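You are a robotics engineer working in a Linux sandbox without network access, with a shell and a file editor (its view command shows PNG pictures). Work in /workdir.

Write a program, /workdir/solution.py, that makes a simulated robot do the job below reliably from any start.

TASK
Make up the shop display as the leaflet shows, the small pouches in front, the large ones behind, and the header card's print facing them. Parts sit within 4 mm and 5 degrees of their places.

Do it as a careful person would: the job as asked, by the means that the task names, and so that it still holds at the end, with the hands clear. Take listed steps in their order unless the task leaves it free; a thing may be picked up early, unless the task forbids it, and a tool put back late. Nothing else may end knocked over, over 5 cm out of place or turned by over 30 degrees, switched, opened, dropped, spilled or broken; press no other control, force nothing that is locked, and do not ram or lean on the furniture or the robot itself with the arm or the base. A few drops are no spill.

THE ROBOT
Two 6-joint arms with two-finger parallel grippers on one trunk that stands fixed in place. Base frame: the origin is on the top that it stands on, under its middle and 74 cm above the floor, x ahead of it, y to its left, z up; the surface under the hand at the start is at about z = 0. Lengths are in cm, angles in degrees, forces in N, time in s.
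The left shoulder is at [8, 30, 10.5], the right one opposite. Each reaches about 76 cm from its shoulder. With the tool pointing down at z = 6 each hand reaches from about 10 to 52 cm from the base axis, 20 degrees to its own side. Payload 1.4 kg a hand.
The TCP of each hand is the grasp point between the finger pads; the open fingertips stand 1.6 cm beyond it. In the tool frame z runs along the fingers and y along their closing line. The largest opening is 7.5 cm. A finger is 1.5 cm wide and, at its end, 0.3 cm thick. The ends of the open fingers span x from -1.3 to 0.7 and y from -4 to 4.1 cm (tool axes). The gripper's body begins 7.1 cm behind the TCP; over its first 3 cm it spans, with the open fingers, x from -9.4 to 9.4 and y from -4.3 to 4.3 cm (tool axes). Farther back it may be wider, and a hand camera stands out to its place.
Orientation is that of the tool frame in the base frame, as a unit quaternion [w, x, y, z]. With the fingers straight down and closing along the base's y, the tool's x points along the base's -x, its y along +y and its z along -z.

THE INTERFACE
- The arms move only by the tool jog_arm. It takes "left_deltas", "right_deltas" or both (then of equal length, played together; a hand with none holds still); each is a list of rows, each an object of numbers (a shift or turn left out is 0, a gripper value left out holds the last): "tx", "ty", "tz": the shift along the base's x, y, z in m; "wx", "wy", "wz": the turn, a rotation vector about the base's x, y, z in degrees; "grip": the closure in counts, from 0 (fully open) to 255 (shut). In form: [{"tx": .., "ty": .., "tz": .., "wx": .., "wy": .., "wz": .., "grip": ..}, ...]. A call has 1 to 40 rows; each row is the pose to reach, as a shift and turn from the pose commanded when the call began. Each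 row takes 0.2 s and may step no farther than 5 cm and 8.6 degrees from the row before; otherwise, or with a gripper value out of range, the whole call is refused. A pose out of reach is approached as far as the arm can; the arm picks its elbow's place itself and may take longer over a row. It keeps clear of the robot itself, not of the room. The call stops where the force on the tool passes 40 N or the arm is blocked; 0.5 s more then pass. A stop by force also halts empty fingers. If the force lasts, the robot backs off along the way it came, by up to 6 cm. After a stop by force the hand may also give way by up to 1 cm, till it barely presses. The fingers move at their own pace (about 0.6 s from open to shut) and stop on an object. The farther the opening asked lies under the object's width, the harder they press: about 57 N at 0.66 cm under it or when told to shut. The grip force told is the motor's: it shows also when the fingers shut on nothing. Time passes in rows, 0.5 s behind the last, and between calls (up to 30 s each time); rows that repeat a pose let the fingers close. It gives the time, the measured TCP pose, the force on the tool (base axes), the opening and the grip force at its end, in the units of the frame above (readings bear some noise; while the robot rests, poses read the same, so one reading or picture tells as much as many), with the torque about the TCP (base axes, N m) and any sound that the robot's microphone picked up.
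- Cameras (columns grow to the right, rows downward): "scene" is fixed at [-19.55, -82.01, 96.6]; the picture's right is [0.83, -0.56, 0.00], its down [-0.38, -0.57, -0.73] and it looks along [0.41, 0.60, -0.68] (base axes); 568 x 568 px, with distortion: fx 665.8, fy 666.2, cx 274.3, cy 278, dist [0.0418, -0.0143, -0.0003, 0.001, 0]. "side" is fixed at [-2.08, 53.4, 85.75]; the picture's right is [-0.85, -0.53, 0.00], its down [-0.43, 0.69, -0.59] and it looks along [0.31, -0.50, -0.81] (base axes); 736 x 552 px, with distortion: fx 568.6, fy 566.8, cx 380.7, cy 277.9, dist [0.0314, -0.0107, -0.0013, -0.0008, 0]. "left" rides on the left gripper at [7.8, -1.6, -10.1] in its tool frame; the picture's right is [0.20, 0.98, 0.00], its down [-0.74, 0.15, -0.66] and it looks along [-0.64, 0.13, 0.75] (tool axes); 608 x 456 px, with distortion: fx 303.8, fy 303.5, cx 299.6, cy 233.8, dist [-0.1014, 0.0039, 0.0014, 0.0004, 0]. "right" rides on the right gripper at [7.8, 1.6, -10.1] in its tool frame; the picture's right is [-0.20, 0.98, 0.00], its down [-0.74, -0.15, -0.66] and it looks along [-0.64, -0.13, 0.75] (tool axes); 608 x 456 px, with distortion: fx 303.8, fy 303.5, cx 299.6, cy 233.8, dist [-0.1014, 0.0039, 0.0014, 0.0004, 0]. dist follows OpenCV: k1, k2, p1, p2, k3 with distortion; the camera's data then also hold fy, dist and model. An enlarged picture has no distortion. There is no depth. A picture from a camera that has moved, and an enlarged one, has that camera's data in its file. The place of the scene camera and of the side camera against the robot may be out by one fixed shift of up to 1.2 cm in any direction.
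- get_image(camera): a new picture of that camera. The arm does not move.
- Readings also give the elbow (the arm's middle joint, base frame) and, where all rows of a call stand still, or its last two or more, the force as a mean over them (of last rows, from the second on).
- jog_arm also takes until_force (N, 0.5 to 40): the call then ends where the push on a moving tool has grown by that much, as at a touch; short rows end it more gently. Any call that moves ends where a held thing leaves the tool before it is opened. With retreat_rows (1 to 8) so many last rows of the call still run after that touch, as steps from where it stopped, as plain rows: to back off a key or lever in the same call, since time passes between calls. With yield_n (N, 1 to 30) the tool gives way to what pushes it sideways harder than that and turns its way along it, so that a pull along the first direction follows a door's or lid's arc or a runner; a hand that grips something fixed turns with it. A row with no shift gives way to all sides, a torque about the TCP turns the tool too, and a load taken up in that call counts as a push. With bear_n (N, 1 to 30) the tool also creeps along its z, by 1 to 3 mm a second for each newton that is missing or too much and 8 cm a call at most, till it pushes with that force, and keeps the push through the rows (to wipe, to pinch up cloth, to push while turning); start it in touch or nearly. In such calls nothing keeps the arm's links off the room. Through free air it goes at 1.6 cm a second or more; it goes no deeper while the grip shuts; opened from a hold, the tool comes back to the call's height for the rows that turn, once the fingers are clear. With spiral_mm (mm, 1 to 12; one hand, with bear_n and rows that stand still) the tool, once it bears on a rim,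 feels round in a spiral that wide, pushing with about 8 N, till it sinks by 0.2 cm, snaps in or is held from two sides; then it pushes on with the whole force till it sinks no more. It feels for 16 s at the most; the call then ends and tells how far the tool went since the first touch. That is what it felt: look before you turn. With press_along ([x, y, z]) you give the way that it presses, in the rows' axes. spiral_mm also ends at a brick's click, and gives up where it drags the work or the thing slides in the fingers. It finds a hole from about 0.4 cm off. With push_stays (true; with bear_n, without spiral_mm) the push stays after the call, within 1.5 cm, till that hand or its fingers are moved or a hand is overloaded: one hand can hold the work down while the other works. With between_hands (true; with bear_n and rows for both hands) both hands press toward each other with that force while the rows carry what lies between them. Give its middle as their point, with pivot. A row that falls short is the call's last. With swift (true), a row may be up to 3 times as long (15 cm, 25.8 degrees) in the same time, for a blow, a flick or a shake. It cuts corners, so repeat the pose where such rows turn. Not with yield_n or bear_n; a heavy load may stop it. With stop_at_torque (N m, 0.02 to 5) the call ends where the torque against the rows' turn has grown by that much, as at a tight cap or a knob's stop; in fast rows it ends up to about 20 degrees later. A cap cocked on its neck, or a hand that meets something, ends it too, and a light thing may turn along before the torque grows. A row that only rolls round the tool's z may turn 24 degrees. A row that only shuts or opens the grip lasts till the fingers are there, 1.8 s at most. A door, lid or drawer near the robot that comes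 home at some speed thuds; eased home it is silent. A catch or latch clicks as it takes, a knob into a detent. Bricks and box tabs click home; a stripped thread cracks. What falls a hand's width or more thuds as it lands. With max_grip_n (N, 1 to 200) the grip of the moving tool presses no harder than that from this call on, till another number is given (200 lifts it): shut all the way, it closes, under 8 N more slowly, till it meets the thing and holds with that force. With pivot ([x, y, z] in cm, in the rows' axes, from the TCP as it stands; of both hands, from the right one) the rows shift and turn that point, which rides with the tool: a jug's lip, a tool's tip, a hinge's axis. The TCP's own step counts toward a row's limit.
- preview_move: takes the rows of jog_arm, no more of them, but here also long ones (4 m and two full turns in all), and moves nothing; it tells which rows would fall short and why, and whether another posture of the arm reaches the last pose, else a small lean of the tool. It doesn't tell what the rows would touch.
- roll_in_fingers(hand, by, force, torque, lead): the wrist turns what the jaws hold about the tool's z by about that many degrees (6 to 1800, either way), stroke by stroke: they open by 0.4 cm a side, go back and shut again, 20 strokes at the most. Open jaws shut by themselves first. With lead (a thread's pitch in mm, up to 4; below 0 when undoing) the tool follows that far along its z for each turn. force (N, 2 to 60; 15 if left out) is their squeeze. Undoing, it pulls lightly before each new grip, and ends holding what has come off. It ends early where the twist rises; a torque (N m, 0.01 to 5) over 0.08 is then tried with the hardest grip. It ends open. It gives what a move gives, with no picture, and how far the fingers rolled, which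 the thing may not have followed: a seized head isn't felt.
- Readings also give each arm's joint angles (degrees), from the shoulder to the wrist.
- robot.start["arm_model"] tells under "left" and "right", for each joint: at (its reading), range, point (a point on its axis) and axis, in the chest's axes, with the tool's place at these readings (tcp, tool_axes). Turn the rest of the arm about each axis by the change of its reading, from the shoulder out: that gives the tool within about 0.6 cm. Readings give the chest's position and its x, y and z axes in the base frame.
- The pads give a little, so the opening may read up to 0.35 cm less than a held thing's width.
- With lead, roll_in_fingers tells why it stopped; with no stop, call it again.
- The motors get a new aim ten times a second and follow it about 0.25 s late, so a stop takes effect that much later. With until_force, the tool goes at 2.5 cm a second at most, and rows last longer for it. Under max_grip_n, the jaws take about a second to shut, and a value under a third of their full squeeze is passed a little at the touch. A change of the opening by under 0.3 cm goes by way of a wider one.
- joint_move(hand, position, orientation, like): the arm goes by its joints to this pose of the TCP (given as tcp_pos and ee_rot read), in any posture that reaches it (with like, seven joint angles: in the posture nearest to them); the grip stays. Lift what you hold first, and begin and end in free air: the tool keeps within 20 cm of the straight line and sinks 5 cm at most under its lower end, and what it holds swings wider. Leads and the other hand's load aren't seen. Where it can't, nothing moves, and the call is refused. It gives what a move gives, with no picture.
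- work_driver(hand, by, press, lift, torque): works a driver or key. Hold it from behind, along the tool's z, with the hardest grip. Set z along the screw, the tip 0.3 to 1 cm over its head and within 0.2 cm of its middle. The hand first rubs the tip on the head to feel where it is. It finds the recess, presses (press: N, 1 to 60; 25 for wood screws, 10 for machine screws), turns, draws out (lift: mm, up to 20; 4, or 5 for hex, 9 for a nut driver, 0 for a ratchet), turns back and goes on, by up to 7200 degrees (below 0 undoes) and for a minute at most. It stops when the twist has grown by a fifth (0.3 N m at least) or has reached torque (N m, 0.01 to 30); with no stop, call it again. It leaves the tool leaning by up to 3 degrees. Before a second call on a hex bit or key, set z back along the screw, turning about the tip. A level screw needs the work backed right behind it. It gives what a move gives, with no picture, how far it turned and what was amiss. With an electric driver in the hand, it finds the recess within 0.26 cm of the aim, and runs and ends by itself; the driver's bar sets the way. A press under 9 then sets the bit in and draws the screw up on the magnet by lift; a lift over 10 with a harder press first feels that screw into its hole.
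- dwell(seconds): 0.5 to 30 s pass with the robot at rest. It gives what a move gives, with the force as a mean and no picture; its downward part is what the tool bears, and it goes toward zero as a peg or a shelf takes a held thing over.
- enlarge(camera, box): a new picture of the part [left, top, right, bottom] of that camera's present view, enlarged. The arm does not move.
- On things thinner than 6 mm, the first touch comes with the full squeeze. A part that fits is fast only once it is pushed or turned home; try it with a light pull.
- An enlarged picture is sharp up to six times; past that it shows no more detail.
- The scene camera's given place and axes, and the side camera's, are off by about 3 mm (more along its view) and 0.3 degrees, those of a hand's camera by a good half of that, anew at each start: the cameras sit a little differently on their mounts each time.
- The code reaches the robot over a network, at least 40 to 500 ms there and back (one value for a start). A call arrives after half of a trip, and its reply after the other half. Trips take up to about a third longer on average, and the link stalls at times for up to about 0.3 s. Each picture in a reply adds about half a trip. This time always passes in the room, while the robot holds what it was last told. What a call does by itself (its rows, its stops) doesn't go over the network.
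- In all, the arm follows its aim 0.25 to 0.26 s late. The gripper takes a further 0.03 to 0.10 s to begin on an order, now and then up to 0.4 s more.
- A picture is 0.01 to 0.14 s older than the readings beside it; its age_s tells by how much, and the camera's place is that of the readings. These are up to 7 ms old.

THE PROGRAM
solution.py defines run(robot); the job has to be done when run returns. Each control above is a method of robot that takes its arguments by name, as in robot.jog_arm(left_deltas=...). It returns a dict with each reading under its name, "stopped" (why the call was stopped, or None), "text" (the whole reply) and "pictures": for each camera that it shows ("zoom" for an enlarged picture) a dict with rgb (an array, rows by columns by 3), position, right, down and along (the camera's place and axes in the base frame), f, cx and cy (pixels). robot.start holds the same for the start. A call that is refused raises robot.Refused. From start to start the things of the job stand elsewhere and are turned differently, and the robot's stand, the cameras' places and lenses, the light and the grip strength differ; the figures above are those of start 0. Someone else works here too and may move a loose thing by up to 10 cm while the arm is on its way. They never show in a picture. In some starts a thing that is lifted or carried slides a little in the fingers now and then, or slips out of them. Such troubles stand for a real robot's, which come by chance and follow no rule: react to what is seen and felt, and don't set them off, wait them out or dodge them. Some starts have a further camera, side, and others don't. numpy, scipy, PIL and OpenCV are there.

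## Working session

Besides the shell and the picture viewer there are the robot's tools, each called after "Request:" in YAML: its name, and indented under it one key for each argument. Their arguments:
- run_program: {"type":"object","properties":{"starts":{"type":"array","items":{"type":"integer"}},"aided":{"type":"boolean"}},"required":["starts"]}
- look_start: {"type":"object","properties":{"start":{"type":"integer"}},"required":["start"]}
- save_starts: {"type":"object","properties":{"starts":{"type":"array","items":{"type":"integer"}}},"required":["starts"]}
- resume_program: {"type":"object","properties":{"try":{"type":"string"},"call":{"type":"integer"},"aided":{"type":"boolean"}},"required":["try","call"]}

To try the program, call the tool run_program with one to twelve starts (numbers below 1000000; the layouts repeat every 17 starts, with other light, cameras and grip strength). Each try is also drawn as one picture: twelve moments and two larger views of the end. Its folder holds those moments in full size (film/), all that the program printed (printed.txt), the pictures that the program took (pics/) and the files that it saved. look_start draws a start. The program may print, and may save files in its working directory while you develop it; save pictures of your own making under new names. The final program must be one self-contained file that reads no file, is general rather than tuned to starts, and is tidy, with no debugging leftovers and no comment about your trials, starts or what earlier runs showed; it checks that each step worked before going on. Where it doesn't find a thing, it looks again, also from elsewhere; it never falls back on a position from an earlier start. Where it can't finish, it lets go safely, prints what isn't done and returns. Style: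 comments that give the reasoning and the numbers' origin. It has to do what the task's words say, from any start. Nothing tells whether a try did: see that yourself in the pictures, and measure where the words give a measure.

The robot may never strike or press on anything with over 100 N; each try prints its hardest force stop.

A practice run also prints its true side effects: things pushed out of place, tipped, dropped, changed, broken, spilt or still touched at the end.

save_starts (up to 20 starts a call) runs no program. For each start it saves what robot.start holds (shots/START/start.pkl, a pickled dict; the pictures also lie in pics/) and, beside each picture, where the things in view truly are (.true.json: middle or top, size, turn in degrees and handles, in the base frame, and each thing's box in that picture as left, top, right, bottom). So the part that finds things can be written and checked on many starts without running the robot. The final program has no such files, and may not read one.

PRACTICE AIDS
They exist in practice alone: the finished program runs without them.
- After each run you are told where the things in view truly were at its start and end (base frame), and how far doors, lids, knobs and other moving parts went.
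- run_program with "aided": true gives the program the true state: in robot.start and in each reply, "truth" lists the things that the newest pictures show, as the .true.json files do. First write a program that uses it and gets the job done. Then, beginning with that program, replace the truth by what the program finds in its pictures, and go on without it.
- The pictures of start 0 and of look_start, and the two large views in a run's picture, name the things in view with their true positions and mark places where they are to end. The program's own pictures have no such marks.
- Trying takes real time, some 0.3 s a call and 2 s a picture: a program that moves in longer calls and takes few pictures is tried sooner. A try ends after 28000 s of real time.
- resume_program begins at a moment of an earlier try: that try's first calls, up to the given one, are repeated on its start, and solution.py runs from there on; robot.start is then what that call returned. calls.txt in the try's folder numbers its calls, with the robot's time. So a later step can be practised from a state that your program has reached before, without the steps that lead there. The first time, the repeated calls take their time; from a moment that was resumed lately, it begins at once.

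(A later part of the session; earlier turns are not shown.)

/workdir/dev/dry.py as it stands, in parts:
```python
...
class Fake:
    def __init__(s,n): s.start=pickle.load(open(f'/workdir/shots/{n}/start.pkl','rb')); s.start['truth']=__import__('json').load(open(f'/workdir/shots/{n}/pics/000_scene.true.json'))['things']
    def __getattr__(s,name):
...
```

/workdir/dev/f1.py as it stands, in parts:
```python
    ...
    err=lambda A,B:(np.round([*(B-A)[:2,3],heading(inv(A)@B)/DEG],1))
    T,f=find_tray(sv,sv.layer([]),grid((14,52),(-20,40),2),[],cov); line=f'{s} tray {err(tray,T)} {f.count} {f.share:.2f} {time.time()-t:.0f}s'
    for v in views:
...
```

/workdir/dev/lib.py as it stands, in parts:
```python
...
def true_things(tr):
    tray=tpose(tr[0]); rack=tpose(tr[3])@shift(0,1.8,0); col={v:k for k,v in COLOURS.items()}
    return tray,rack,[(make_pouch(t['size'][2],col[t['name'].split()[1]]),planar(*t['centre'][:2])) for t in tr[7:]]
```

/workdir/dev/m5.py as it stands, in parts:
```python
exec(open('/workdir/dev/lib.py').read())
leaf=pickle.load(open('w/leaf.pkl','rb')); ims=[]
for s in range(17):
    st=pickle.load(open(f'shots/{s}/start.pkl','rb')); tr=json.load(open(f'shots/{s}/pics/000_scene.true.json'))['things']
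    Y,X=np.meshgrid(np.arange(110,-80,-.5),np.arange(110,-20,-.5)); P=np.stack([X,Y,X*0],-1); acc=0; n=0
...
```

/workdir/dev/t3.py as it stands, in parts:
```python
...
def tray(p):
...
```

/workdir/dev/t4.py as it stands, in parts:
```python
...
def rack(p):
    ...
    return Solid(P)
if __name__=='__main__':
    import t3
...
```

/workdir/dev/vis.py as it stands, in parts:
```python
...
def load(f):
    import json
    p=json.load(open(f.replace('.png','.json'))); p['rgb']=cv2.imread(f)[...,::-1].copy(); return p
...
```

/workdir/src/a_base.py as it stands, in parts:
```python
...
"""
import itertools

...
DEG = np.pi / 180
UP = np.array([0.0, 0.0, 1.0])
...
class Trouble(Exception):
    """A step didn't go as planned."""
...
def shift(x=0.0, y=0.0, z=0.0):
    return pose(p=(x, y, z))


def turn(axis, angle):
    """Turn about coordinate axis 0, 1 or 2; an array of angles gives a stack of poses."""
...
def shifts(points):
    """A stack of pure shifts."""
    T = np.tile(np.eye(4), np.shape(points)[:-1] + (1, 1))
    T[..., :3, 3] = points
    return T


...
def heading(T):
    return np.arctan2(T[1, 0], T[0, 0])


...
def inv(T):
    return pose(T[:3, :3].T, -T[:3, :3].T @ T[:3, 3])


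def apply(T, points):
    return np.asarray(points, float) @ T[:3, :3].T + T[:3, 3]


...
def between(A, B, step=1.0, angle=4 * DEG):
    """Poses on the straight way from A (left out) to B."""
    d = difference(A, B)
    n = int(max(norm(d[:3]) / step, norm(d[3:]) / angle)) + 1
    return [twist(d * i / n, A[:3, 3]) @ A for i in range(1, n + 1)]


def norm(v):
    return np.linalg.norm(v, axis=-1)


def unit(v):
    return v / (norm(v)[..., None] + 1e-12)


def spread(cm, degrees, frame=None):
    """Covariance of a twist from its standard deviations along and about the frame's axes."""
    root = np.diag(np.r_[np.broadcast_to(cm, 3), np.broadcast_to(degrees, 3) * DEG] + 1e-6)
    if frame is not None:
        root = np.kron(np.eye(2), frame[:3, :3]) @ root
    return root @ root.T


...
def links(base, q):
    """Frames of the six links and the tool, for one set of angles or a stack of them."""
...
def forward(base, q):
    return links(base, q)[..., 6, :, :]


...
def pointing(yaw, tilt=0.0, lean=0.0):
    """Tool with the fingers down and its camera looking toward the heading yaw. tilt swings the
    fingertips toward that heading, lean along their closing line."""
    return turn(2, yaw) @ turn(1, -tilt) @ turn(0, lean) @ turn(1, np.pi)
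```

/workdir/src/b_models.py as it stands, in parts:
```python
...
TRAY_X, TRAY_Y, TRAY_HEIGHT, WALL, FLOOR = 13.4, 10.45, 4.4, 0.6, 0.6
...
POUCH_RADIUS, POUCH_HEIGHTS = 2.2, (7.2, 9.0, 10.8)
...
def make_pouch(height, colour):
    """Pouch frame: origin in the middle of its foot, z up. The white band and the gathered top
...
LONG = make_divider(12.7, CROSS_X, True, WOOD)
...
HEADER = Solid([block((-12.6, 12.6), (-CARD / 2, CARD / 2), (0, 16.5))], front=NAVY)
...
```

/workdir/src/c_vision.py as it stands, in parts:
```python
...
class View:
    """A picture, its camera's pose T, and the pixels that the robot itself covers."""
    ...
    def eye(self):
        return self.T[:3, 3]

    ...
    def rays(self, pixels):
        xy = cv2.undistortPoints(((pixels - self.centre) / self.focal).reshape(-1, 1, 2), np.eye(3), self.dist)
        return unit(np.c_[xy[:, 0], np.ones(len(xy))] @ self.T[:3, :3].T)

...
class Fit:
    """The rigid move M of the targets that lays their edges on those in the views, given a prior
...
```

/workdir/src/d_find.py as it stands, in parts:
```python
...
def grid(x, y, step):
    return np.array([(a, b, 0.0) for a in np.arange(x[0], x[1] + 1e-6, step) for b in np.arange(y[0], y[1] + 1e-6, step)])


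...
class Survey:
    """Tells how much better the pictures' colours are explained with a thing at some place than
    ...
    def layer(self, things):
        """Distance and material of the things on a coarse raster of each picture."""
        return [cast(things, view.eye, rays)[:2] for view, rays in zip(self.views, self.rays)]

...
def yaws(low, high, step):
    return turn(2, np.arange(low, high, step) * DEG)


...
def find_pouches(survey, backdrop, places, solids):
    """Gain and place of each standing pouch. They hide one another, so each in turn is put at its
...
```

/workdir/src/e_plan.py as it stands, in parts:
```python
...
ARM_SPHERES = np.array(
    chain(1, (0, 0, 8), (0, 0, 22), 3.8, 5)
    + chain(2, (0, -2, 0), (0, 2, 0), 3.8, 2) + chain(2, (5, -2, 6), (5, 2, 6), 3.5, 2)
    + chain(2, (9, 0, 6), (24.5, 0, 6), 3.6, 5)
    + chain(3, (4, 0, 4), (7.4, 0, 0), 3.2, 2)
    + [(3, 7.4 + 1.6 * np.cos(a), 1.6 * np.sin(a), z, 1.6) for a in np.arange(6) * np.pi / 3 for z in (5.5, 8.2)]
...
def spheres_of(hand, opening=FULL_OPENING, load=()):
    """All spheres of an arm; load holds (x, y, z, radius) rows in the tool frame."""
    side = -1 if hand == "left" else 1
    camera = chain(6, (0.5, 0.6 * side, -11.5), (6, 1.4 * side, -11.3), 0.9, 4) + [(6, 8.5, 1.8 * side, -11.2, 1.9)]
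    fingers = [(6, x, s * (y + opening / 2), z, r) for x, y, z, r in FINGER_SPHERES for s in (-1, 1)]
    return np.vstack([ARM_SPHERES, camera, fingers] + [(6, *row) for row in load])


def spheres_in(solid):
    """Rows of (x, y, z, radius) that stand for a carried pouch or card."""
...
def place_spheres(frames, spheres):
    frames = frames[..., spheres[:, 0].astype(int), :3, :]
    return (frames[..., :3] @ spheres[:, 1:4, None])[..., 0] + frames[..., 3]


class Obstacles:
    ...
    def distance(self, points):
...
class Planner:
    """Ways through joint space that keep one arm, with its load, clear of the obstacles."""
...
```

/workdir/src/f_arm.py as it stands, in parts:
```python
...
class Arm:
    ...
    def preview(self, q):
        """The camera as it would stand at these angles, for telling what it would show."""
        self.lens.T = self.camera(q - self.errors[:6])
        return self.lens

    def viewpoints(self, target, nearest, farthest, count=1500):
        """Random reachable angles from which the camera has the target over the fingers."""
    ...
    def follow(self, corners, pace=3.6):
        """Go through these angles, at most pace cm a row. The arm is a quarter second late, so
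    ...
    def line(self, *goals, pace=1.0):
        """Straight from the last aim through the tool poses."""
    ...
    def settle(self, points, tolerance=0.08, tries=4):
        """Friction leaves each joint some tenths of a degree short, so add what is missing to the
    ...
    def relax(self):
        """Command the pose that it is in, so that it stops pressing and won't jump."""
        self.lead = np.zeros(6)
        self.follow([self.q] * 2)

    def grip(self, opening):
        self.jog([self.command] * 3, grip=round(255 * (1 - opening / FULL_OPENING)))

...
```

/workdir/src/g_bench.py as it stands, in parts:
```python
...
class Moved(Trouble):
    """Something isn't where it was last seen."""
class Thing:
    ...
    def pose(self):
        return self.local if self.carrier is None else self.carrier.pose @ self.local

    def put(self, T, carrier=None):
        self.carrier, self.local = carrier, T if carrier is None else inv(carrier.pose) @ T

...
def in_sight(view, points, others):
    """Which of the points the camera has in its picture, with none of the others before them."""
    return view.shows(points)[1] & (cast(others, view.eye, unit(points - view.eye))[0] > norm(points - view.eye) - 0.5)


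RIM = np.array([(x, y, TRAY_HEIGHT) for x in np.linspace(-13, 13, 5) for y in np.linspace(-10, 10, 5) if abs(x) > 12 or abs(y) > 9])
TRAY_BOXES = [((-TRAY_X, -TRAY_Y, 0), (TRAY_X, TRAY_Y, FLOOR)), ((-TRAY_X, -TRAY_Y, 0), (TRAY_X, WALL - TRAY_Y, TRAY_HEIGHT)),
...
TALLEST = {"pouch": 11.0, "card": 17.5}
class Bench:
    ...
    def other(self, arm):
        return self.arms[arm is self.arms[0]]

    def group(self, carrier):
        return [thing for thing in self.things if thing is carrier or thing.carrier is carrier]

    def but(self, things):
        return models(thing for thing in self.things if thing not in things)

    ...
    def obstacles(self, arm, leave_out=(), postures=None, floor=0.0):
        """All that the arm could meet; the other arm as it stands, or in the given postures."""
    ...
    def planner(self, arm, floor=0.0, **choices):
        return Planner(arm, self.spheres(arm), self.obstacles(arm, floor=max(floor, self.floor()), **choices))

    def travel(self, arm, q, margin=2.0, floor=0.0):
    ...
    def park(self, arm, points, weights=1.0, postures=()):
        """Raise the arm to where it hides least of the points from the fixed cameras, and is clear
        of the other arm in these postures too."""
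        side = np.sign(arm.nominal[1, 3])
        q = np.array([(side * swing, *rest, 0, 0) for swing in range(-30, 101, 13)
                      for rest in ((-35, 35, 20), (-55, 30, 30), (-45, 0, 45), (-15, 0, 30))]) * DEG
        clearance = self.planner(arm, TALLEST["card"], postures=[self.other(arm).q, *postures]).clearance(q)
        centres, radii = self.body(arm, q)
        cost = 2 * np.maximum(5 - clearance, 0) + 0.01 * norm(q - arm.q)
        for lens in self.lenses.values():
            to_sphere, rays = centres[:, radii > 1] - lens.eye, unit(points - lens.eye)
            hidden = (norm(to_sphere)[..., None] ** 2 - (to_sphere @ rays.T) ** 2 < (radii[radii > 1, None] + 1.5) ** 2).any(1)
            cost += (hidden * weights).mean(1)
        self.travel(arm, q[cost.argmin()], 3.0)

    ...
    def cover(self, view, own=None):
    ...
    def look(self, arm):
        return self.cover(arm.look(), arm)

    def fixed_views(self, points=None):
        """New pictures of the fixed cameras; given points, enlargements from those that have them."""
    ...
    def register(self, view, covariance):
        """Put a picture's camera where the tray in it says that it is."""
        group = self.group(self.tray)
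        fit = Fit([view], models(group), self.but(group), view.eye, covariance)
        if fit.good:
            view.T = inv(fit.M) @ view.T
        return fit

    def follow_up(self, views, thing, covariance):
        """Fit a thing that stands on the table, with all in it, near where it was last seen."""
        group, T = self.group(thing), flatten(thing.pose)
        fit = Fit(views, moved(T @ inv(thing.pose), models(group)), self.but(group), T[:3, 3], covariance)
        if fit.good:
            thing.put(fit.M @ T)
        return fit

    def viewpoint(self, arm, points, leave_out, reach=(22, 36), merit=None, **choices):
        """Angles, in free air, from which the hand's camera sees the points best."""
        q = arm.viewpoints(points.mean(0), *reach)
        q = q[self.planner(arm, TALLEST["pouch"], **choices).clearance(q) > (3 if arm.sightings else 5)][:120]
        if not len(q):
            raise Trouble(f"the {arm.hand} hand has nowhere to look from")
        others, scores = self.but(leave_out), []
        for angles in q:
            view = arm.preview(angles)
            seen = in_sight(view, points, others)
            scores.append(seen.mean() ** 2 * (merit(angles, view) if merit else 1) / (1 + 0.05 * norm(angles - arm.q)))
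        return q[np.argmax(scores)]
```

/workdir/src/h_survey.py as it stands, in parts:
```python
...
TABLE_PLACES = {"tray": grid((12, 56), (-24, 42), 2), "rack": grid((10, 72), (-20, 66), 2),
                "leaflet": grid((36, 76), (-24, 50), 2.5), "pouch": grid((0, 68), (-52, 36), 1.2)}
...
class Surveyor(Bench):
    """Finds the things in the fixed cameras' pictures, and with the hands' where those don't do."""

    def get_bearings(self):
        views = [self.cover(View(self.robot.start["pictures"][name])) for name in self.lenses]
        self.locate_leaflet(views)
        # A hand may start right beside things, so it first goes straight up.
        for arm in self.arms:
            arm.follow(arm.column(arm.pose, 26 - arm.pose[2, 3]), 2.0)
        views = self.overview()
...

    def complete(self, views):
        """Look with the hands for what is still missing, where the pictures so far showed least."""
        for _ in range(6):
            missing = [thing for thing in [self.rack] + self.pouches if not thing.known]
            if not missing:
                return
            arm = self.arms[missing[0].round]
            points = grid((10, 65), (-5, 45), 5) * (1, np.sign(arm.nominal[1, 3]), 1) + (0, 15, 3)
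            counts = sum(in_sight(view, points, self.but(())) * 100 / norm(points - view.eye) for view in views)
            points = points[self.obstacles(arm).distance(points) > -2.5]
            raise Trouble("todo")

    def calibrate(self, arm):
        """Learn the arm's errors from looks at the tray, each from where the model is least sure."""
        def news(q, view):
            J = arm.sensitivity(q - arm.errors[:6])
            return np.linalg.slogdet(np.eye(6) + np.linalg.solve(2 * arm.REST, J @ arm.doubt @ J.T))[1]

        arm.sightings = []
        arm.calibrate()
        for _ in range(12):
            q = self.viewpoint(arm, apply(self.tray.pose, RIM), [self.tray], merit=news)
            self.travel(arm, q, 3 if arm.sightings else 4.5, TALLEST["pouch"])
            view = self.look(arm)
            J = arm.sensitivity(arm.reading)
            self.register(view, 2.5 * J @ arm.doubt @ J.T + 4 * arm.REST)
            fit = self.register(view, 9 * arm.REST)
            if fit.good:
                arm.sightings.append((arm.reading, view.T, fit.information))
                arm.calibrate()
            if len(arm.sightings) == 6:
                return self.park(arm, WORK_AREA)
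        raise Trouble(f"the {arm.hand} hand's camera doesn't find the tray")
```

```bash
cd /workdir && python - <<'E'
s=open('src/g_bench.py').read()
s=s.replace('''RIM = np.array(''','''def behind(eye, points, centres, radii):
    """Which of the points are hidden from the eye by spheres; there may be a stack of sets of those."""
    along = (centres - eye) @ unit(points - eye).T
    return ((norm(centres - eye)[..., None] ** 2 - along ** 2 < radii[:, None] ** 2) & (along < norm(points - eye))).any(-2)


RIM = np.array(''')
s=s.replace('''            to_sphere, rays = centres[:, radii > 1] - lens.eye, unit(points - lens.eye)
            hidden = (norm(to_sphere)[..., None] ** 2 - (to_sphere @ rays.T) ** 2 < (radii[radii > 1, None] + 1.5) ** 2).any(1)
            cost += (hidden * weights).mean(1)
''','''            cost += (behind(lens.eye, points, centres, radii + 1.5) * weights).mean(1)
''')
s=s.replace('''    def viewpoint(self, arm, points, leave_out, reach=(22, 36), merit=None, **choices):
        """Angles, in free air, from which the hand's camera sees the points best."""
        q = arm.viewpoints(points.mean(0), *reach)
        q = q[self.planner(arm, TALLEST["pouch"], **choices).clearance(q) > (3 if arm.sightings else 5)][:120]
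        if not len(q):
            raise Trouble(f"the {arm.hand} hand has nowhere to look from")
        others, scores = self.but(leave_out), []
        for angles in q:
            view = arm.preview(angles)
            seen = in_sight(view, points, others)
''','''    def viewpoint(self, arm, points, leave_out, reach=(22, 36), merit=None, postures=()):
        """Angles, in free air, from which the hand's camera sees the points best. The other arm
        is to be in the postures meanwhile, and in the last of them for the picture."""
        postures = [self.other(arm).q, *postures]
        q = np.vstack([arm.q, arm.viewpoints(points.mean(0), *reach)])
        q = q[self.planner(arm, TALLEST["pouch"], postures=postures).clearance(q) > (3 if arm.sightings else 5)][:120]
        if not len(q):
            raise Trouble(f"the {arm.hand} hand has nowhere to look from")
        others, scores = self.but(leave_out), []
        blockers = place_spheres(links(self.other(arm).base, postures[-1]), ARM_SPHERES), ARM_SPHERES[:, 4] + 1
        for angles in q:
            view = arm.preview(angles)
            seen = in_sight(view, points, others) & ~behind(view.eye, points, *blockers)
''')
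open('src/g_bench.py','w').write(s)
s=open('src/h_survey.py').read()
a=s.index('    def complete('); b=s.index('    def calibrate(')
s=s[:a]+'''    def complete(self, views):
        """Look with the hands for what is still missing, where the pictures so far showed least."""
        points = grid((4, 68), (-48, 64), 4) + 3 * UP
        points = points[self.obstacles(self.arms[0], postures=[]).distance(points) > 1]
        tried = np.ones(len(points))
        for _ in range(6):
            # The pouches stand together, and the rack is to the left of the tray.
            if not self.rack.known:
                locate, near, far = self.locate_rack, [self.tray.pose[:3, 3] + (5, 30, 0)], 25
            elif not all(pouch.known for pouch in self.pouches):
                locate, near, far = self.locate_pouches, [thing.pose[:3, 3] for thing in [self.tray] + self.pouches if thing.known], 8
            else:
                return
            need = (tried * np.exp(-norm(points[:, None] - near).min(1) / far)
                    * 0.3 ** sum(in_sight(view, points, self.but(())) for view in views))
            patches = norm(points[:, None] - points) < 11
            patch = patches[(patches @ need).argmax()]
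            tried[patch] *= 0.3
            arm = self.arms[int(points[patch, 1].mean() < 0)]
            self.travel(arm, self.viewpoint(arm, points[patch], (), (28, 42)), 3, TALLEST["pouch"])
            views.append(self.look(arm))
            locate(views)

'''+s[b:]
open('src/h_survey.py','w').write(s)
E
cat > src/i_handle.py <<'E'
# ------------------------------------------------------------------- picking and placing

# grip: the tool in the thing's frame. before, after: turns of the thing that leave it looking the
# same, where it is taken and where it is left. place: a spot on the table, or None for its goal.
Plan = namedtuple("Plan", "cost arm grip before after place")
TIPS = np.array([(0, 0, 1.6), (0, 0, -1.6)])
DEPTH = TRAY_HEIGHT - FLOOR


def grips_of(thing):
    """Ways to hold it, and what speaks against each: a long lever and a slanting tool."""
    top = thing.solid.high[2]
    if thing.round:
        # The pads then lie on the band, where the pouch is a plain cylinder.
        rows = [(0, top - 2.0, 0, tilt) for tilt in (-10, 0, 8, 16, 24, 32, 40)]
    elif thing.solid is HEADER:
        rows = [(x, top - 1.2, yaw, tilt) for x in range(-9, 10, 3) for yaw in (0, 180) for tilt in range(-45, 61, 15)]
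        rows += [(side * 11.2, z, yaw, tilt) for side in (-1, 1) for z in (9, 11, 13, 15) for yaw in (0, 180) for tilt in range(-90, 91, 15)]
    else:
        # Between the slots, and 2.2 cm deep.
        rows = [(x, top - 0.6, yaw, tilt) for x in ((-9.5, -3.2, 3.2, 9.5) if thing.solid is LONG else (-6.2, -0.8, 0, 0.8, 6.2))
                for yaw in (0, 180) for tilt in range(-24, 49, 8)]
    x, z, yaw, tilt = np.array(rows, float).T
    grips = shifts(np.c_[x, 0 * x, z]) @ pointing(yaw * DEG, tilt * DEG)
    costs = (tilt / (60 if thing.solid is HEADER else 25)) ** 2 + (x / 9) ** 2
    if not thing.round:
        # The gripper's body begins 6.3 cm behind the TCP; the card has to stay before it.
        local = np.array([apply(inv(grip), spheres_in(thing.solid)[:, :3]) for grip in grips])
        costs[((local[..., 2] < -5) & (np.abs(local[..., 0]) < 12)).any(1)] = np.inf
    return grips[np.isfinite(costs)], costs[np.isfinite(costs)]


def turns_of(thing, taking):
    """A pouch may face any way and a divider either way. In the rack's loose slots a card can be
    leaned a little, which gets the gripper's body past the header."""
    if thing.round:
        return yaws(0, 360, 15)
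    if taking:
        return turn(0, np.array([0, -2.5, 2.5, -5, 5]) * DEG)
    return yaws(0, 1 if thing.solid is HEADER else 360, 180)


def backing(thing, tools):
    """The tool poses from which the open hand comes to these, and to which it goes back."""
    if thing.solid is HEADER:
        return tools @ shift(z=-5.5)
    # Over a pouch the fingertips are then higher than any other pouch.
    height = np.maximum(13.3 - tools[..., 2, 3], 4.8) if thing.round else np.full(tools.shape[:-2], 5.5)
    return shifts(height[..., None] * UP) @ tools


def gape(thing, taking):
    """The fingers' opening round it."""
    return (6.8 if taking else 5.8) if thing.round else (2.2 if taking else 1.5)


class Handler(Surveyor):
    """Takes a thing and sets it down, measuring each step in close-up pictures."""

    # Choosing how

    def rate(self, arm, thing, T, grips, taking):
        """For each grip on the thing at T, its least cost from near obstacles and joint limits,
        and the turn that gives it."""
        turns = turns_of(thing, taking)
        tools = (T @ turns)[:, None] @ grips
        backed = backing(thing, tools)
        q = arm.angles(np.stack([tools, (tools + backed) / 2, backed, shift(z=2.5 if taking else DEPTH + 1.3) @ tools]))
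        room, costs = arm.room(q).min(0), np.full(tools.shape[:2], np.inf)
        within = room > 3 * DEG
        if within.any():
            spheres = spheres_of(arm.hand, gape(thing, taking))
            clearance = Planner(arm, spheres, self.obstacles(arm, [thing], postures=[])).clearance(q[:3, within]).min(0)
            costs[within] = (np.where(clearance > 0.1, 1.5 * np.maximum(1.5 - clearance, 0) ** 2, np.inf)
                             + np.maximum(1.5 - room[within] / (8 * DEG), 0) ** 2)
        if taking and not thing.round:
            costs += (turns[:, 2, 1, None] / (8 * DEG)) ** 2
        return costs.min(0), turns[costs.argmin(0)]

    def plan(self, thing):
        """The best plan to bring it to its goal; a pouch may be set down on the way for the other
        hand, or for another grip."""
        grips, costs = grips_of(thing)
        takes = {arm: self.rate(arm, thing, thing.pose, grips, True) for arm in self.arms}
        leaves = {arm: self.rate(arm, thing, self.tray.pose @ thing.goal, grips, False) for arm in self.arms}

        def best(arm, take, leave, place=None):
            total = costs + take[0] + leave[0]
            return Plan(total.min(), arm, *(part[total.argmin()] for part in (grips, take[1], leave[1])), place)

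        plans = [best(arm, takes[arm], leaves[arm]) for arm in self.arms]
        if thing.round and min(plan.cost for plan in plans) > 3.5:
            first, second = (min(self.arms, key=lambda arm: (costs + rates[arm][0]).min()) for rates in (takes, leaves))
            for place in self.free_spots(thing, first, second):
                there = best(first, takes[first], self.rate(first, thing, place, grips, False), place)
                onward = best(second, self.rate(second, thing, place, grips, True), leaves[second])
                plans.append(there._replace(cost=there.cost + onward.cost + 1.5))
        plan = min(plans, key=lambda plan: plan.cost)
        if not np.isfinite(plan.cost):
            raise Trouble(f"no hand can bring the {thing.name} to its place")
        return plan

    def free_spots(self, thing, *arms):
        """Spots in good reach of the arms, between things that are known to stand on the table."""
        standing = [other.pose[:2, 3] for other in self.things if other.known] + [arm.base[:2, 3] for arm in self.arms]
        hull, spots = ConvexHull(standing).equations, grid((10, 50), (-36, 36), 2)
        spots = spots[(spots[:, :2] @ hull[:, :2].T + hull[:, 2] < 0).all(1) & (norm(spots - thing.pose[:3, 3]) > 5)]
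        room = self.obstacles(arms[0], [thing], postures=[]).distance(spots + 4.5 * UP)
        reach = np.max([np.abs(norm(spots[:, :2] - arm.base[:2, 3]) - 31) for arm in arms], 0)
        costs, chosen = np.where(room > 4.2, reach, np.inf), []
        while len(chosen) < 8 and np.isfinite(costs.min()):
            chosen.append(spots[costs.argmin()])
            costs[norm(spots - chosen[-1]) < 3.5] = np.inf
        return shifts(np.reshape(chosen, (-1, 3)))

    def target(self, thing, plan):
        return (self.tray.pose @ thing.goal if plan.place is None else plan.place) @ plan.after

    def make_room(self, thing, plan):
        """The other hand keeps out of the way; when a card is to go in, it watches from the side."""
        arm, watcher, T = plan.arm, self.other(plan.arm), self.target(thing, plan)
        tools = np.array([thing.pose @ plan.before @ plan.grip, T @ plan.grip])
        postures = [*arm.angles(backing(thing, tools)), *arm.angles(tools), arm.angles(shift(z=DEPTH + 0.6) @ tools[1])]
        if thing.round:
            way = np.vstack([np.linspace(postures[0], postures[1], 4), postures])
            if self.planner(watcher, postures=way).clearance(watcher.q) < 2.5:
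                self.park(watcher, thing.points(T), postures=way)
            return

        def broadside(_, view):
            return (0.2 + abs(unit(view.eye - T[:3, 3]) @ T[:3, 1])) / norm(view.eye - T[:3, 3])

        points = np.vstack([thing.points(shift(z=DEPTH + 0.6) @ T)[::3], apply(self.tray.pose, RIM)])
        q = self.viewpoint(watcher, points, self.group(self.tray), (26, 48), broadside, postures)
        if norm(q - watcher.q) > 0:
            self.travel(watcher, q, 2.5)

    # Measuring

    def sight(self, arm, thing):
        """Find a thing exactly, as this arm reckons, before it is gripped."""
        view = self.look(arm)
        carrier = thing.carrier
        if carrier is not None and not self.follow_up([view], carrier, spread((1.0, 1.0, 0.4), (0.6, 0.6, 2.5))).good:
            raise Moved(f"the {carrier.name} isn't where it was")
        T, others = thing.pose, self.but([thing])
        if thing.round:
            T, colour = shift(*T[:2, 3], 0) if carrier is None else T, thing.solid.materials[0]
            fits = {height: Fit([view], [(make_pouch(height, colour), T)], others, T[:3, 3], spread((0.9, 0.9, 0.3), (0.8, 0.8, 0)))
                    for height in POUCH_HEIGHTS}
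            fit = fits[thing.solid.high[2]]
            if not fit.good or fit.share < max(other.share for other in fits.values()) - 0.05:
                raise Moved(f"the {thing.name} isn't where it was")
        else:
            fit = Fit([view], [(thing.solid, T)], others, T[:3, 3], spread((0.3, 0.05, 0.05), (1.0, 0.1, 0.2), T))
        if fit.good:
            thing.put(fit.M @ T, carrier)

    def views_of_tray(self, arm, thing, watched):
        """Pictures whose cameras are all placed by the tray, as this arm reckons it."""
        view = self.look(arm)
        views = [view] if self.follow_up([view], self.tray, spread((0.6, 0.6, 0.3), (0.5, 0.5, 1.2))).good else []
        if watched or not views:
            for view in [self.look(self.other(arm))] + self.fixed_views(np.vstack([self.tray.points(), thing.points()])):
                R = np.eye(6)
                R[:3, 3:] = np.cross(np.eye(3), view.eye - self.tray.pose[:3, 3]).T
                if self.register(view, R @ spread(0.5, 0.6) @ R.T).good:
                    views.append(view)
        if not views:
            raise Moved("the tray isn't where it was")
        return views

    def measure(self, arm, thing, views):
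        """Find how the thing lies in the fingers. The pads fix its plane; within that it can slip."""
        T, tool = thing.pose, arm.pose
        fit = Fit(views, [(thing.solid, T)], self.but([thing]), tool[:3, 3], spread((0.5, 0.25, 0.5), (0.8, 3, 0.6), tool))
        if not fit.good:
            raise Trouble(f"the {thing.name} isn't seen in the fingers")
        thing.put(fit.M @ T, arm)

    # Moving things

    def fetch(self, thing, plan):
        arm = plan.arm
        arm.grip(gape(thing, True))
        self.travel(arm, arm.angles(backing(thing, thing.pose @ plan.before @ plan.grip)))
        self.sight(arm, thing)
        tool = thing.pose @ plan.before @ plan.grip
        backed = backing(thing, tool)
        arm.line(backed, between(tool, backed, 1.0)[2], pace=1.5)
        arm.settle(TIPS, 0.2, 2)
        arm.line(tool)
        arm.settle(TIPS, 0.15, 2)
        arm.grip(0)
        if thing.round and not 3.7 < arm.opening < 4.8:
            raise Trouble(f"the fingers missed the {thing.name}")
        thing.carrier, thing.local = arm, inv(plan.grip)
        arm.follow(arm.column(forward(arm.base, arm.aim), 5.0 if thing.round else 6.0, thing.local[:3, 3]), 1.5)

    def bring(self, thing, plan):
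        """Carry it to a centimetre over the tray's rim."""
        arm = plan.arm
        hover = shift(z=DEPTH + 1.0) @ self.target(thing, plan) @ inv(thing.local)
        column = arm.column(hover, 2.0, thing.local[:3, 3])
        self.travel(arm, column[-1])
        arm.follow(column[::-1], 1.0)

    def let_go(self, thing, carrier):
        arm = thing.carrier
        thing.put(thing.pose, carrier)
        arm.relax()
        arm.grip(gape(thing, False))
        arm.line(backing(thing, forward(arm.base, arm.aim)), pace=1.5)

    def stand(self, pouch, plan):
        arm = plan.arm

        def lower(height, tolerance):
            arm.line(shift(z=height) @ self.target(pouch, plan) @ inv(pouch.local))
            arm.settle([pouch.local[:3, 3]], tolerance)

        def remeasure():
            self.measure(arm, pouch, self.views_of_tray(arm, pouch, False) if plan.place is None else [self.look(arm)])

        remeasure()
        lower(DEPTH + 0.7, 0.25)
        lower(0.45, 0.12)
        if plan.place is None:
            remeasure()
            lower(0.3, 0.1)
        arm.line(shift(z=-0.5) @ forward(arm.base, arm.aim), pace=0.4)
        self.let_go(pouch, self.tray if plan.place is None else None)

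    def insert(self, card, plan):
        """A card is only 2 mm shorter than its place. So one end goes in first, a little inside
        its wall, and slides up to that; the other end is then sure to clear its own."""
        arm, half = plan.arm, card.solid.high[0]
        play = 0.2 if card.solid is HEADER else 0.1

        def tool(end, height, inside, rise):
            lean = shift(end * (half + play - inside), 0, height) @ turn(1, end * rise / (2 * half)) @ shift(-end * half)
            return self.target(card, plan) @ lean @ inv(card.local)

        def go(*where, tolerance=0.12, tries=3):
            arm.line(tool(end, *where), pace=0.6)
            arm.settle(apply(card.local, [(-half, 0, 0), (half, 0, 0)]), tolerance, tries)

        end = max((-1, 1), key=lambda end: arm.room(arm.angles(tool(end, DEPTH + 0.6, 0.28, 1.0))))
        self.measure(arm, card, self.views_of_tray(arm, card, True))
        go(DEPTH + 0.6, 0.28, 1.0, tries=4)
        self.measure(arm, card, self.views_of_tray(arm, card, True))
        go(DEPTH + 0.25, 0.28, 1.0, tries=4)
        go(DEPTH - 0.6, 0.28, 1.0, tries=2)
        go(DEPTH - 0.6, -0.12, 1.0, tries=3)
        go(DEPTH - 1.2, -0.12, 0.0, tries=2)
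        go(0.3, play, 0.0, tries=1)
        go(-0.3, play, 0.0, tries=0)
        self.measure(arm, card, self.views_of_tray(arm, card, True))
        self.let_go(card, self.tray)

    def move(self, thing):
        plan = self.plan(thing)
        self.make_room(thing, plan)
        self.fetch(thing, plan)
        self.bring(thing, plan)
        (self.stand if thing.round else self.insert)(thing, plan)
        return plan
E
sed -i 's/^import itertools$/import itertools\nfrom collections import namedtuple/' src/a_base.py
cat > dev/g1.py <<'E'
exec(open('/workdir/dev/lib.py').read())
leaf=pickle.load(open('w/leaf.pkl','rb'))
class Fake:
    def __init__(s,n): s.start=pickle.load(open(f'/workdir/shots/{n}/start.pkl','rb'))
def setup(s):
    H=Handler(Fake(s)); tr=json.load(open(f'shots/{s}/pics/000_scene.true.json'))['things']; tray,rack,pouches=true_things(tr)
    H.tray.put(tray); H.rack.put(rack); H.leaflet.put(leaf[s])
    views=[H.cover(View(H.robot.start['pictures'][c])) for c in H.lenses]
    for p,(so,T) in zip(H.pouches,pouches): p.put(T)
    sv=Survey(views); rest=H.pouches[9:]
    for p,(g,x) in zip(rest,find_pouches(sv,sv.layer(H.but(rest)),TABLE_PLACES['pouch'],[p.solid for p in rest])):
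        p.put(shift(*x))
        if g<20: print('weak',p.name,g,x)
    return H
if __name__=='__main__':
  for s in map(int,sys.argv[1:]):
    H=setup(s); out=[]; t=time.time()
    for th in H.cards[3:5]+H.cards[:3]+H.pouches+H.cards[5:]:
        for k in range(3):
            try: p=H.plan(th)
            except Trouble as e: out.append('XXXX'); th.put(H.tray.pose@th.goal,H.tray); break
            tilt=np.arctan2(abs(p.grip[0,2]),-p.grip[2,2])/DEG
            out.append(f'{p.arm.hand[0].upper()}{tilt:.0f}:{p.cost:.1f}'+('>' if p.place is not None else '')+(f'({p.grip[0,3]:.0f},{p.grip[2,3]:.0f})' if th.solid is HEADER else ''))
            th.put(H.target(th,p),H.tray if p.place is None else None)
            if p.place is None: break
    print(s,' '.join(out),f'{time.time()-t:.0f}s')
E
python dev/g1.py $(seq 0 16)
```

```text
0 L0:1.6 L8:2.5 L0:2.9 L8:2.9 L16:3.1 R0:1.5 R0:2.4 R8:1.8 R16:2.4 R8:0.1 R8:0.2 R16:0.4 R24:0.9 R16:0.4 R32:1.6 R24:0.9 R32:1.6 XXXX 5s
1 L8:1.4 L8:2.5 L0:2.9 L0:2.9 L0:2.9 R16:2.3 R24:3.2 L8:2.2 L24:3.2 R10:0.2 L16:0.4 R24:0.9 L24:0.9 R8:0.2 R16:0.4 R24:0.9 R32:1.9 XXXX 4s
weak large green pouch 1.3178051710128784 [ 50.4 -10.9   0. ]
2 L8:1.4 L8:2.5 L0:2.9 L0:2.9 L0:2.9 L24:3.2 R24:3.2 L0:1.3 R0:1.8 R40:2.6 L16:0.4 R16:0.6 R16:0.4 L40:2.6 R40:2.6 R32:1.6 R24:0.9 XXXX 4s
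3 L8:1.3 L8:2.5 L0:2.9 L0:2.9 L0:2.9 R8:3.1> L10:1.5 R8:3.0> L0:1.4 L8:1.7 L10:2.1 R32:1.6 L16:0.4 R16:0.7 R10:0.9 R24:0.9 R40:2.6 R16:0.5 R16:0.5 XXXX 7s
4 L8:1.4 L0:2.4 L0:2.9 L0:2.9 L0:2.9 L16:2.0 L16:2.3 L8:1.7 L8:1.9 L32:1.6 L8:0.2 R40:2.6 L8:0.4 L24:0.9 R40:2.6 L40:3.2 L24:0.9 L30:1.1(6,15) 4s
5 L8:1.4 L8:2.5 L0:2.9 L0:2.9 L8:2.9 R24:3.2 R16:2.4 L0:1.6 R0:1.5 R32:1.6 L24:0.9 R16:0.4 R16:0.4 R40:2.6 R32:1.6 R24:0.9 R16:0.5 XXXX 4s
6 L8:1.4 L8:2.5 L0:2.9 L0:2.9 L8:2.9 R16:2.9 R8:2.2 R0:1.5 R8:1.9 R24:0.9 R16:0.4 R10:0.2 R8:0.2 R32:1.6 R24:0.9 R24:0.9 R16:0.4 R60:3.0(11,15) 5s
7 L16:1.5 L16:2.9 L24:3.3 L16:3.8 L16:4.2 L0:1.5 L0:1.6 L0:1.5 L8:1.6 L8:0.1 L0:0.1 L16:0.4 L8:0.6 L8:0.1 L32:1.6 L16:0.4 L24:0.9 XXXX 4s
8 L16:1.5 L8:2.5 L0:2.9 L8:2.9 L8:3.0 R16:2.5 R8:1.9 R0:1.5 R0:1.4 R24:0.9 R16:0.4 R8:0.2 R8:0.2 R32:1.6 R32:1.6 R16:0.5 R16:0.4 XXXX 4s
9 L16:1.5 L8:2.6 L0:3.3 L0:2.9 L8:2.9 R8:2.4 R0:1.5 R8:1.8 R16:2.4 R8:0.1 R16:0.4 R16:0.4 R24:0.9 R16:0.4 R24:0.9 R24:0.9 R32:1.6 XXXX 5s
10 L16:1.5 L8:2.5 L0:2.9 L0:2.9 L0:2.9 L24:3.2 R24:3.2 L0:1.6 R8:2.3 R24:0.9 R16:0.5 R16:0.5 R8:0.2 R24:0.9 R16:0.7 R16:0.5 R8:0.2 R75:3.1(11,15) 5s
11 L8:1.5 L8:2.5 L0:2.9 L0:2.9 L8:2.9 R16:2.5 R8:1.8 R0:1.4 R0:1.4 R24:0.9 R16:0.4 R8:0.2 R8:0.2 R32:1.6 R24:0.9 R16:0.4 R16:0.4 R75:3.4(11,13) 5s
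12 L16:1.5 L8:2.5 L0:3.1 L0:2.9 L0:2.9 R24:2.8 R24:3.2 L24:3.2 R8:4.0> L0:1.4 R16:0.4 R16:0.5 R16:0.4 R10:0.3 R8:0.3 R24:0.9 R16:0.4 R32:1.7 XXXX 6s
13 L8:1.4 L8:2.5 L0:2.9 L0:2.9 L0:2.9 L16:2.4 L16:2.4 L0:1.3 L8:1.6 L32:1.6 L8:0.1 R40:2.6 L8:0.3 L24:0.9 R40:7.3> L16:0.4 L24:0.9 L32:1.6 XXXX 5s
14 L0:1.1 L0:2.4 L0:2.9 L0:2.9 L0:2.9 L10:1.8 L16:2.4 L0:1.4 L8:1.4 R24:0.9 L8:0.1 L40:2.6 L16:0.5 L24:1.2 R32:3.2> L8:0.1 L24:0.9 L32:1.6 XXXX 5s
15 L8:1.4 L8:2.5 L0:2.9 L0:2.9 L0:2.9 L16:2.4 L16:3.3 L0:1.3 L8:1.6 L32:1.6 L8:0.4 R40:2.6 L16:0.4 L24:0.9 L8:0.1 L40:3.7 R40:2.6 XXXX 5s
16 L8:1.4 L8:2.5 L0:2.9 L0:2.9 L0:2.9 R8:3.2> L0:1.5 L24:3.5 L10:1.9 L8:2.1 R40:2.6 L16:0.4 R24:1.0 R16:0.5 R32:1.6 R32:1.7 R24:1.0 R40:2.6 XXXX 5s
```

```bash
cd /workdir && cat > dev/g2.py <<'E'
src=open('/workdir/dev/g1.py').read().split("if __name__")[0]; exec(src)
for s in map(int,sys.argv[1:]):
    H=setup(s); th=H.cards[5]
    for t in H.cards[:5]+H.pouches: t.put(H.tray.pose@t.goal,H.tray)
    grips,costs=grips_of(th); out=[]
    d=lambda g:f'({g[0,3]:.0f},{g[2,3]:.0f},{"+" if g[1,1]>0 else "-"},{np.arctan2(g[0,2],-g[2,2])/DEG:.0f})'
    print(s,'tray yaw',round(heading(H.tray.pose)/DEG),len(grips))
    for arm in H.arms:
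        a=H.rate(arm,th,th.pose,grips,True)[0]; b=H.rate(arm,th,H.tray.pose@th.goal,grips,False)[0]
        tools=H.tray.pose@th.goal@grips; r=arm.room(arm.angles(np.stack([tools,shift(z=5.1)@tools]))).min(0)
        print('  ',arm.hand,'take',np.isfinite(a).sum(),*[d(g) for g in grips[np.argsort(a)][:min(4,np.isfinite(a).sum())]],'| leave',np.isfinite(b).sum(),(r>3*DEG).sum(),*[d(g) for g in grips[np.argsort(b)][:min(4,np.isfinite(b).sum())]])
E
python dev/g2.py $(seq 0 16)
```

```text
0 tray yaw -5 144
   left take 0 | leave 30 37 (-9,15,+,30) (-9,15,+,45) (-9,15,+,60) (-6,15,+,30)
   right take 3 (9,15,-,-60) (11,15,-,-60) (11,11,-,-45) | leave 1 9 (-11,9,-,60)
1 tray yaw 92 144
   left take 0 | leave 4 6 (-11,15,-,-15) (-6,15,-,-15) (-9,15,-,-15) (-3,15,-,-15)
   right take 1 (11,15,-,-75) | leave 22 23 (-9,15,+,30) (-9,15,+,45) (-9,15,+,60) (-6,15,+,30)
weak large green pouch 1.3178051710128784 [ 50.4 -10.9   0. ]
2 tray yaw -96 144
   left take 0 | leave 0 0
   right take 0 | leave 17 18 (9,15,-,-45) (9,15,-,-60) (11,13,-,-60) (11,13,-,-45)
3 tray yaw -175 144
   left take 0 | leave 11 29 (11,13,+,-45) (6,15,+,-30) (11,13,+,-30) (9,15,+,-45)
   right take 1 (11,15,-,-75) | leave 19 35 (9,15,-,-45) (9,15,-,-60) (9,15,+,-45) (11,13,-,-45)
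4 tray yaw 179 144
   left take 25 (9,15,-,-45) (9,15,-,-60) (6,15,-,-30) (11,13,-,-45) | leave 5 19 (6,15,-,-30) (-3,15,-,-15) (-6,15,-,-15) (0,15,-,-15)
   right take 0 | leave 0 0
5 tray yaw -87 144
   left take 0 | leave 8 21 (-11,13,-,45) (-11,11,-,45) (-9,15,-,45) (-11,11,-,60)
   right take 0 | leave 24 28 (9,15,-,-60) (11,13,-,-45) (11,13,-,-75) (11,13,-,-60)
6 tray yaw -94 144
   left take 0 | leave 13 28 (-11,13,-,45) (-9,15,-,45) (-11,13,-,60) (-11,13,-,30)
   right take 3 (11,15,-,-60) (11,15,-,-75) (11,13,-,-60) | leave 26 30 (9,15,-,-45) (9,15,-,-60) (11,13,-,-60) (11,13,-,-45)
7 tray yaw -47 144
   left take 7 (9,15,-,-45) (9,15,-,-60) (11,13,-,-45) (11,15,-,-45) | leave 30 35 (-9,15,+,60) (-9,15,-,45) (-9,15,+,45) (-11,13,-,60)
   right take 0 | leave 0 0
8 tray yaw -91 144
   left take 0 | leave 25 30 (-9,15,+,60) (-11,13,-,60) (-11,13,-,45) (-9,15,-,45)
   right take 1 (11,15,-,-90) | leave 30 34 (9,15,-,-60) (11,13,-,-75) (11,13,+,-60) (11,13,-,-60)
9 tray yaw -7 144
   left take 0 | leave 23 37 (-9,15,+,45) (-6,15,+,30) (-11,13,+,45) (-9,15,+,60)
   right take 5 (11,11,-,-45) (11,15,-,-60) (9,15,-,-60) (11,13,-,-45) | leave 0 0
10 tray yaw -163 144
   left take 1 (-11,15,+,-15) | leave 0 0
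   right take 1 (11,15,-,-75) | leave 21 24 (9,15,-,-45) (9,15,-,-60) (9,15,-,-30) (6,15,-,-30)
11 tray yaw -86 144
   left take 0 | leave 34 34 (-9,15,+,60) (-9,15,-,45) (-9,15,+,45) (-11,13,+,45)
   right take 4 (11,15,-,-90) (11,13,-,-75) (11,15,-,-75) (11,11,-,-75) | leave 30 30 (9,15,-,-60) (9,15,+,-45) (11,13,+,-60) (11,13,+,-75)
12 tray yaw 154 144
   left take 0 | leave 9 22 (9,15,-,-45) (9,15,-,-30) (6,15,-,-30) (11,13,-,-30)
   right take 5 (11,15,-,-75) (11,11,-,-60) (11,13,-,-60) (11,13,-,-75) | leave 0 0
13 tray yaw -89 144
   left take 0 | leave 0 0
   right take 0 | leave 10 11 (11,13,-,-90) (11,13,-,-60) (11,13,-,-75) (11,15,-,-90)
14 tray yaw 9 144
   left take 20 (6,15,-,-30) (9,15,-,-45) (11,13,-,-30) (11,13,-,-45) | leave 6 7 (11,15,+,15) (9,15,+,15) (6,15,+,15) (3,15,+,15)
   right take 0 | leave 0 0
15 tray yaw -85 144
   left take 0 | leave 0 0
   right take 0 | leave 11 12 (11,13,-,-90) (11,13,-,-60) (11,13,-,-75) (11,15,-,-90)
16 tray yaw -166 144
   left take 0 | leave 2 11 (11,11,+,-45) (11,9,+,-60)
   right take 0 | leave 14 22 (9,15,-,-45) (9,15,-,-60) (9,15,-,-30) (6,15,-,-30)
```

```bash
cd /workdir && cat > dev/g3.py <<'E'
src=open('/workdir/dev/g1.py').read().split("if __name__")[0]; exec(src)
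rows=[(x,z,yaw,tilt) for x in (-11.4,-10,-8.5,-7,-5,-2.5,0,2.5,5,7,8.5,10,11.4) for z in (3,5,7,9,10.5,12,13.5,15.2) for yaw in (0,180) for tilt in range(-100,101,10)]
x,z,yaw,tilt=np.array(rows,float).T; G=shifts(np.c_[x,0*x,z])@pointing(yaw*DEG,tilt*DEG)
pts=np.array([(a,0,b) for a in np.linspace(-12.6,12.6,26) for b in np.linspace(0,16.5,17)])
loc=np.array([apply(inv(g),pts) for g in G]); X,Z=loc[...,0],loc[...,2]
bad=(((Z<-5.3)&(X>-10.6)&(X<1.7))|((Z<-8.5)&(X>-10)&(X<11.5))).any(1); G=G[~bad]; print(len(G))
d=lambda g:f'({g[0,3]:.0f},{g[2,3]:.0f},{"+" if g[1,1]>0 else "-"},{np.arctan2(g[0,2],-g[2,2])/DEG:.0f})'
for s in map(int,sys.argv[1:]):
    H=setup(s); th=H.cards[5]
    for t in H.cards[:5]+H.pouches: t.put(H.tray.pose@t.goal,H.tray)
    out=[]
    for arm in H.arms:
        pl=Planner(arm,spheres_of(arm.hand,1.5),H.obstacles(arm,[th],postures=[]))
        def rm(T,leans,up):
            best=np.full(len(G),-99.)
            for l in leans:
                q=arm.angles(shift(z=up)@T@turn(0,l*DEG)@G); r=arm.room(q)/DEG; ok=r>-3
                if ok.any(): r[ok]=np.where(pl.clearance(q[ok])>.4,r[ok],-50)
                best=np.maximum(best,r)
            return best
        T=H.rack.pose@shift(0,9,.8)
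        a=np.minimum(rm(T,(-4,0,4),0),rm(T,(-10,-5,0,5,10),1.8)); T=H.tray.pose@th.goal
        b=np.minimum(np.minimum(rm(T,(-1.5,1.5),0),rm(T,(-3.5,0,3.5),1.9)),rm(T,(-9,-4,0,4,9),4.6)); c=np.minimum(a,b)
        out.append(f'{arm.hand[0]} take {a.max():.0f}{d(G[a.argmax()])} leave {b.max():.0f}{d(G[b.argmax()])} both {c.max():.1f}{d(G[c.argmax()])} n{(c>2).sum()}')
    print(s,round(heading(H.tray.pose)/DEG),' | '.join(out))
E
python dev/g3.py $(seq 0 16)
```

```text
894
0 -5 l take 19(-11,14,-,-20) leave 45(-5,15,+,50) both 15.7(8,14,+,20) n71 | r take 60(8,15,-,-60) leave 27(-8,12,-,60) both -57.3(-11,3,+,70) n0
1 92 l take 24(-11,15,-,-30) leave 29(-11,15,-,-30) both 23.8(-11,15,-,-30) n115 | r take 53(8,15,-,-80) leave 56(-5,15,+,50) both -57.3(-11,3,+,70) n0
weak large green pouch 1.3178051710128784 [ 50.4 -10.9   0. ]
2 -96 l take 11(-11,15,+,-20) leave 14(10,15,+,30) both 7.5(2,12,+,10) n56 | r take -57(-11,3,+,70) leave 53(10,12,-,-50) both -57.3(-11,3,+,70) n0
3 -175 l take 27(-11,15,-,-30) leave 31(10,9,+,-50) both 20.9(2,14,-,-30) n193 | r take 60(8,15,-,-90) leave 41(5,15,-,-50) both 22.2(8,14,-,-70) n11
4 179 l take 48(5,15,-,-50) leave 31(5,15,-,-50) both 30.6(5,15,-,-50) n153 | r take -50(8,3,-,-90) leave 20(11,7,+,-40) both -50.0(10,3,-,-80) n0
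5 -87 l take 20(-11,15,-,-30) leave 28(-10,9,-,50) both 9.2(8,15,+,30) n53 | r take 36(8,15,-,-100) leave 38(10,12,-,-50) both 13.4(8,15,-,-90) n1
6 -94 l take 19(11,14,+,20) leave 29(-8,14,+,60) both 13.7(-2,12,+,20) n78 | r take 50(10,14,-,-60) leave 45(10,12,-,-50) both 36.2(8,15,-,-60) n10
7 -47 l take 58(10,12,-,-50) leave 40(-5,15,+,50) both -57.3(-11,3,+,70) n0 | r take -57(-11,3,+,70) leave -57(-11,3,+,70) both -57.3(-11,3,+,70) n0
8 -91 l take 21(11,15,+,30) leave 33(-5,15,+,50) both 13.3(-5,12,+,20) n60 | r take 30(8,14,-,-80) leave 38(10,12,-,-50) both 13.4(8,15,-,-80) n7
9 -7 l take 19(-11,12,-,-10) leave 42(-5,15,+,50) both 17.6(10,14,+,20) n70 | r take 60(8,15,-,-60) leave 7(-10,12,-,50) both -57.3(-11,3,+,70) n0
10 -163 l take 25(-11,15,-,-30) leave 12(11,7,+,-40) both 11.6(11,7,+,-40) n134 | r take 50(8,14,-,-80) leave 49(5,15,-,-50) both 31.8(10,15,-,-70) n21
11 -86 l take 19(11,14,+,20) leave 39(-5,15,+,50) both 13.7(7,15,+,30) n62 | r take 38(10,10,-,-70) leave 34(10,12,-,-50) both 19.9(10,15,-,-70) n19
12 154 l take 21(11,15,+,30) leave 49(5,15,-,-50) both 11.8(5,12,-,-10) n36 | r take 47(10,10,-,-60) leave 20(-11,15,-,-30) both -11.7(11,10,-,-50) n0
13 -89 l take 24(-11,15,-,-30) leave 7(11,15,-,20) both 6.8(11,15,-,20) n35 | r take -57(-11,3,+,70) leave 43(8,15,-,-60) both -57.3(-11,3,+,70) n0
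14 9 l take 44(5,15,-,-50) leave 27(11,15,+,30) both -1.7(11,12,+,0) n0 | r take 48(8,15,-,-90) leave -50(-11,3,+,90) both -57.3(-11,3,+,70) n0
15 -85 l take 19(-11,15,-,-30) leave 15(11,15,+,30) both 9.5(5,12,+,10) n81 | r take -57(-11,3,+,70) leave 44(8,15,-,-60) both -57.3(-11,3,+,70) n0
16 -166 l take 13(-11,15,-,-30) leave 24(11,7,+,-40) both 13.3(-11,15,-,-30) n166 | r take -57(-11,3,+,70) leave 50(8,14,-,-50) both -57.3(-11,3,+,70) n0
```

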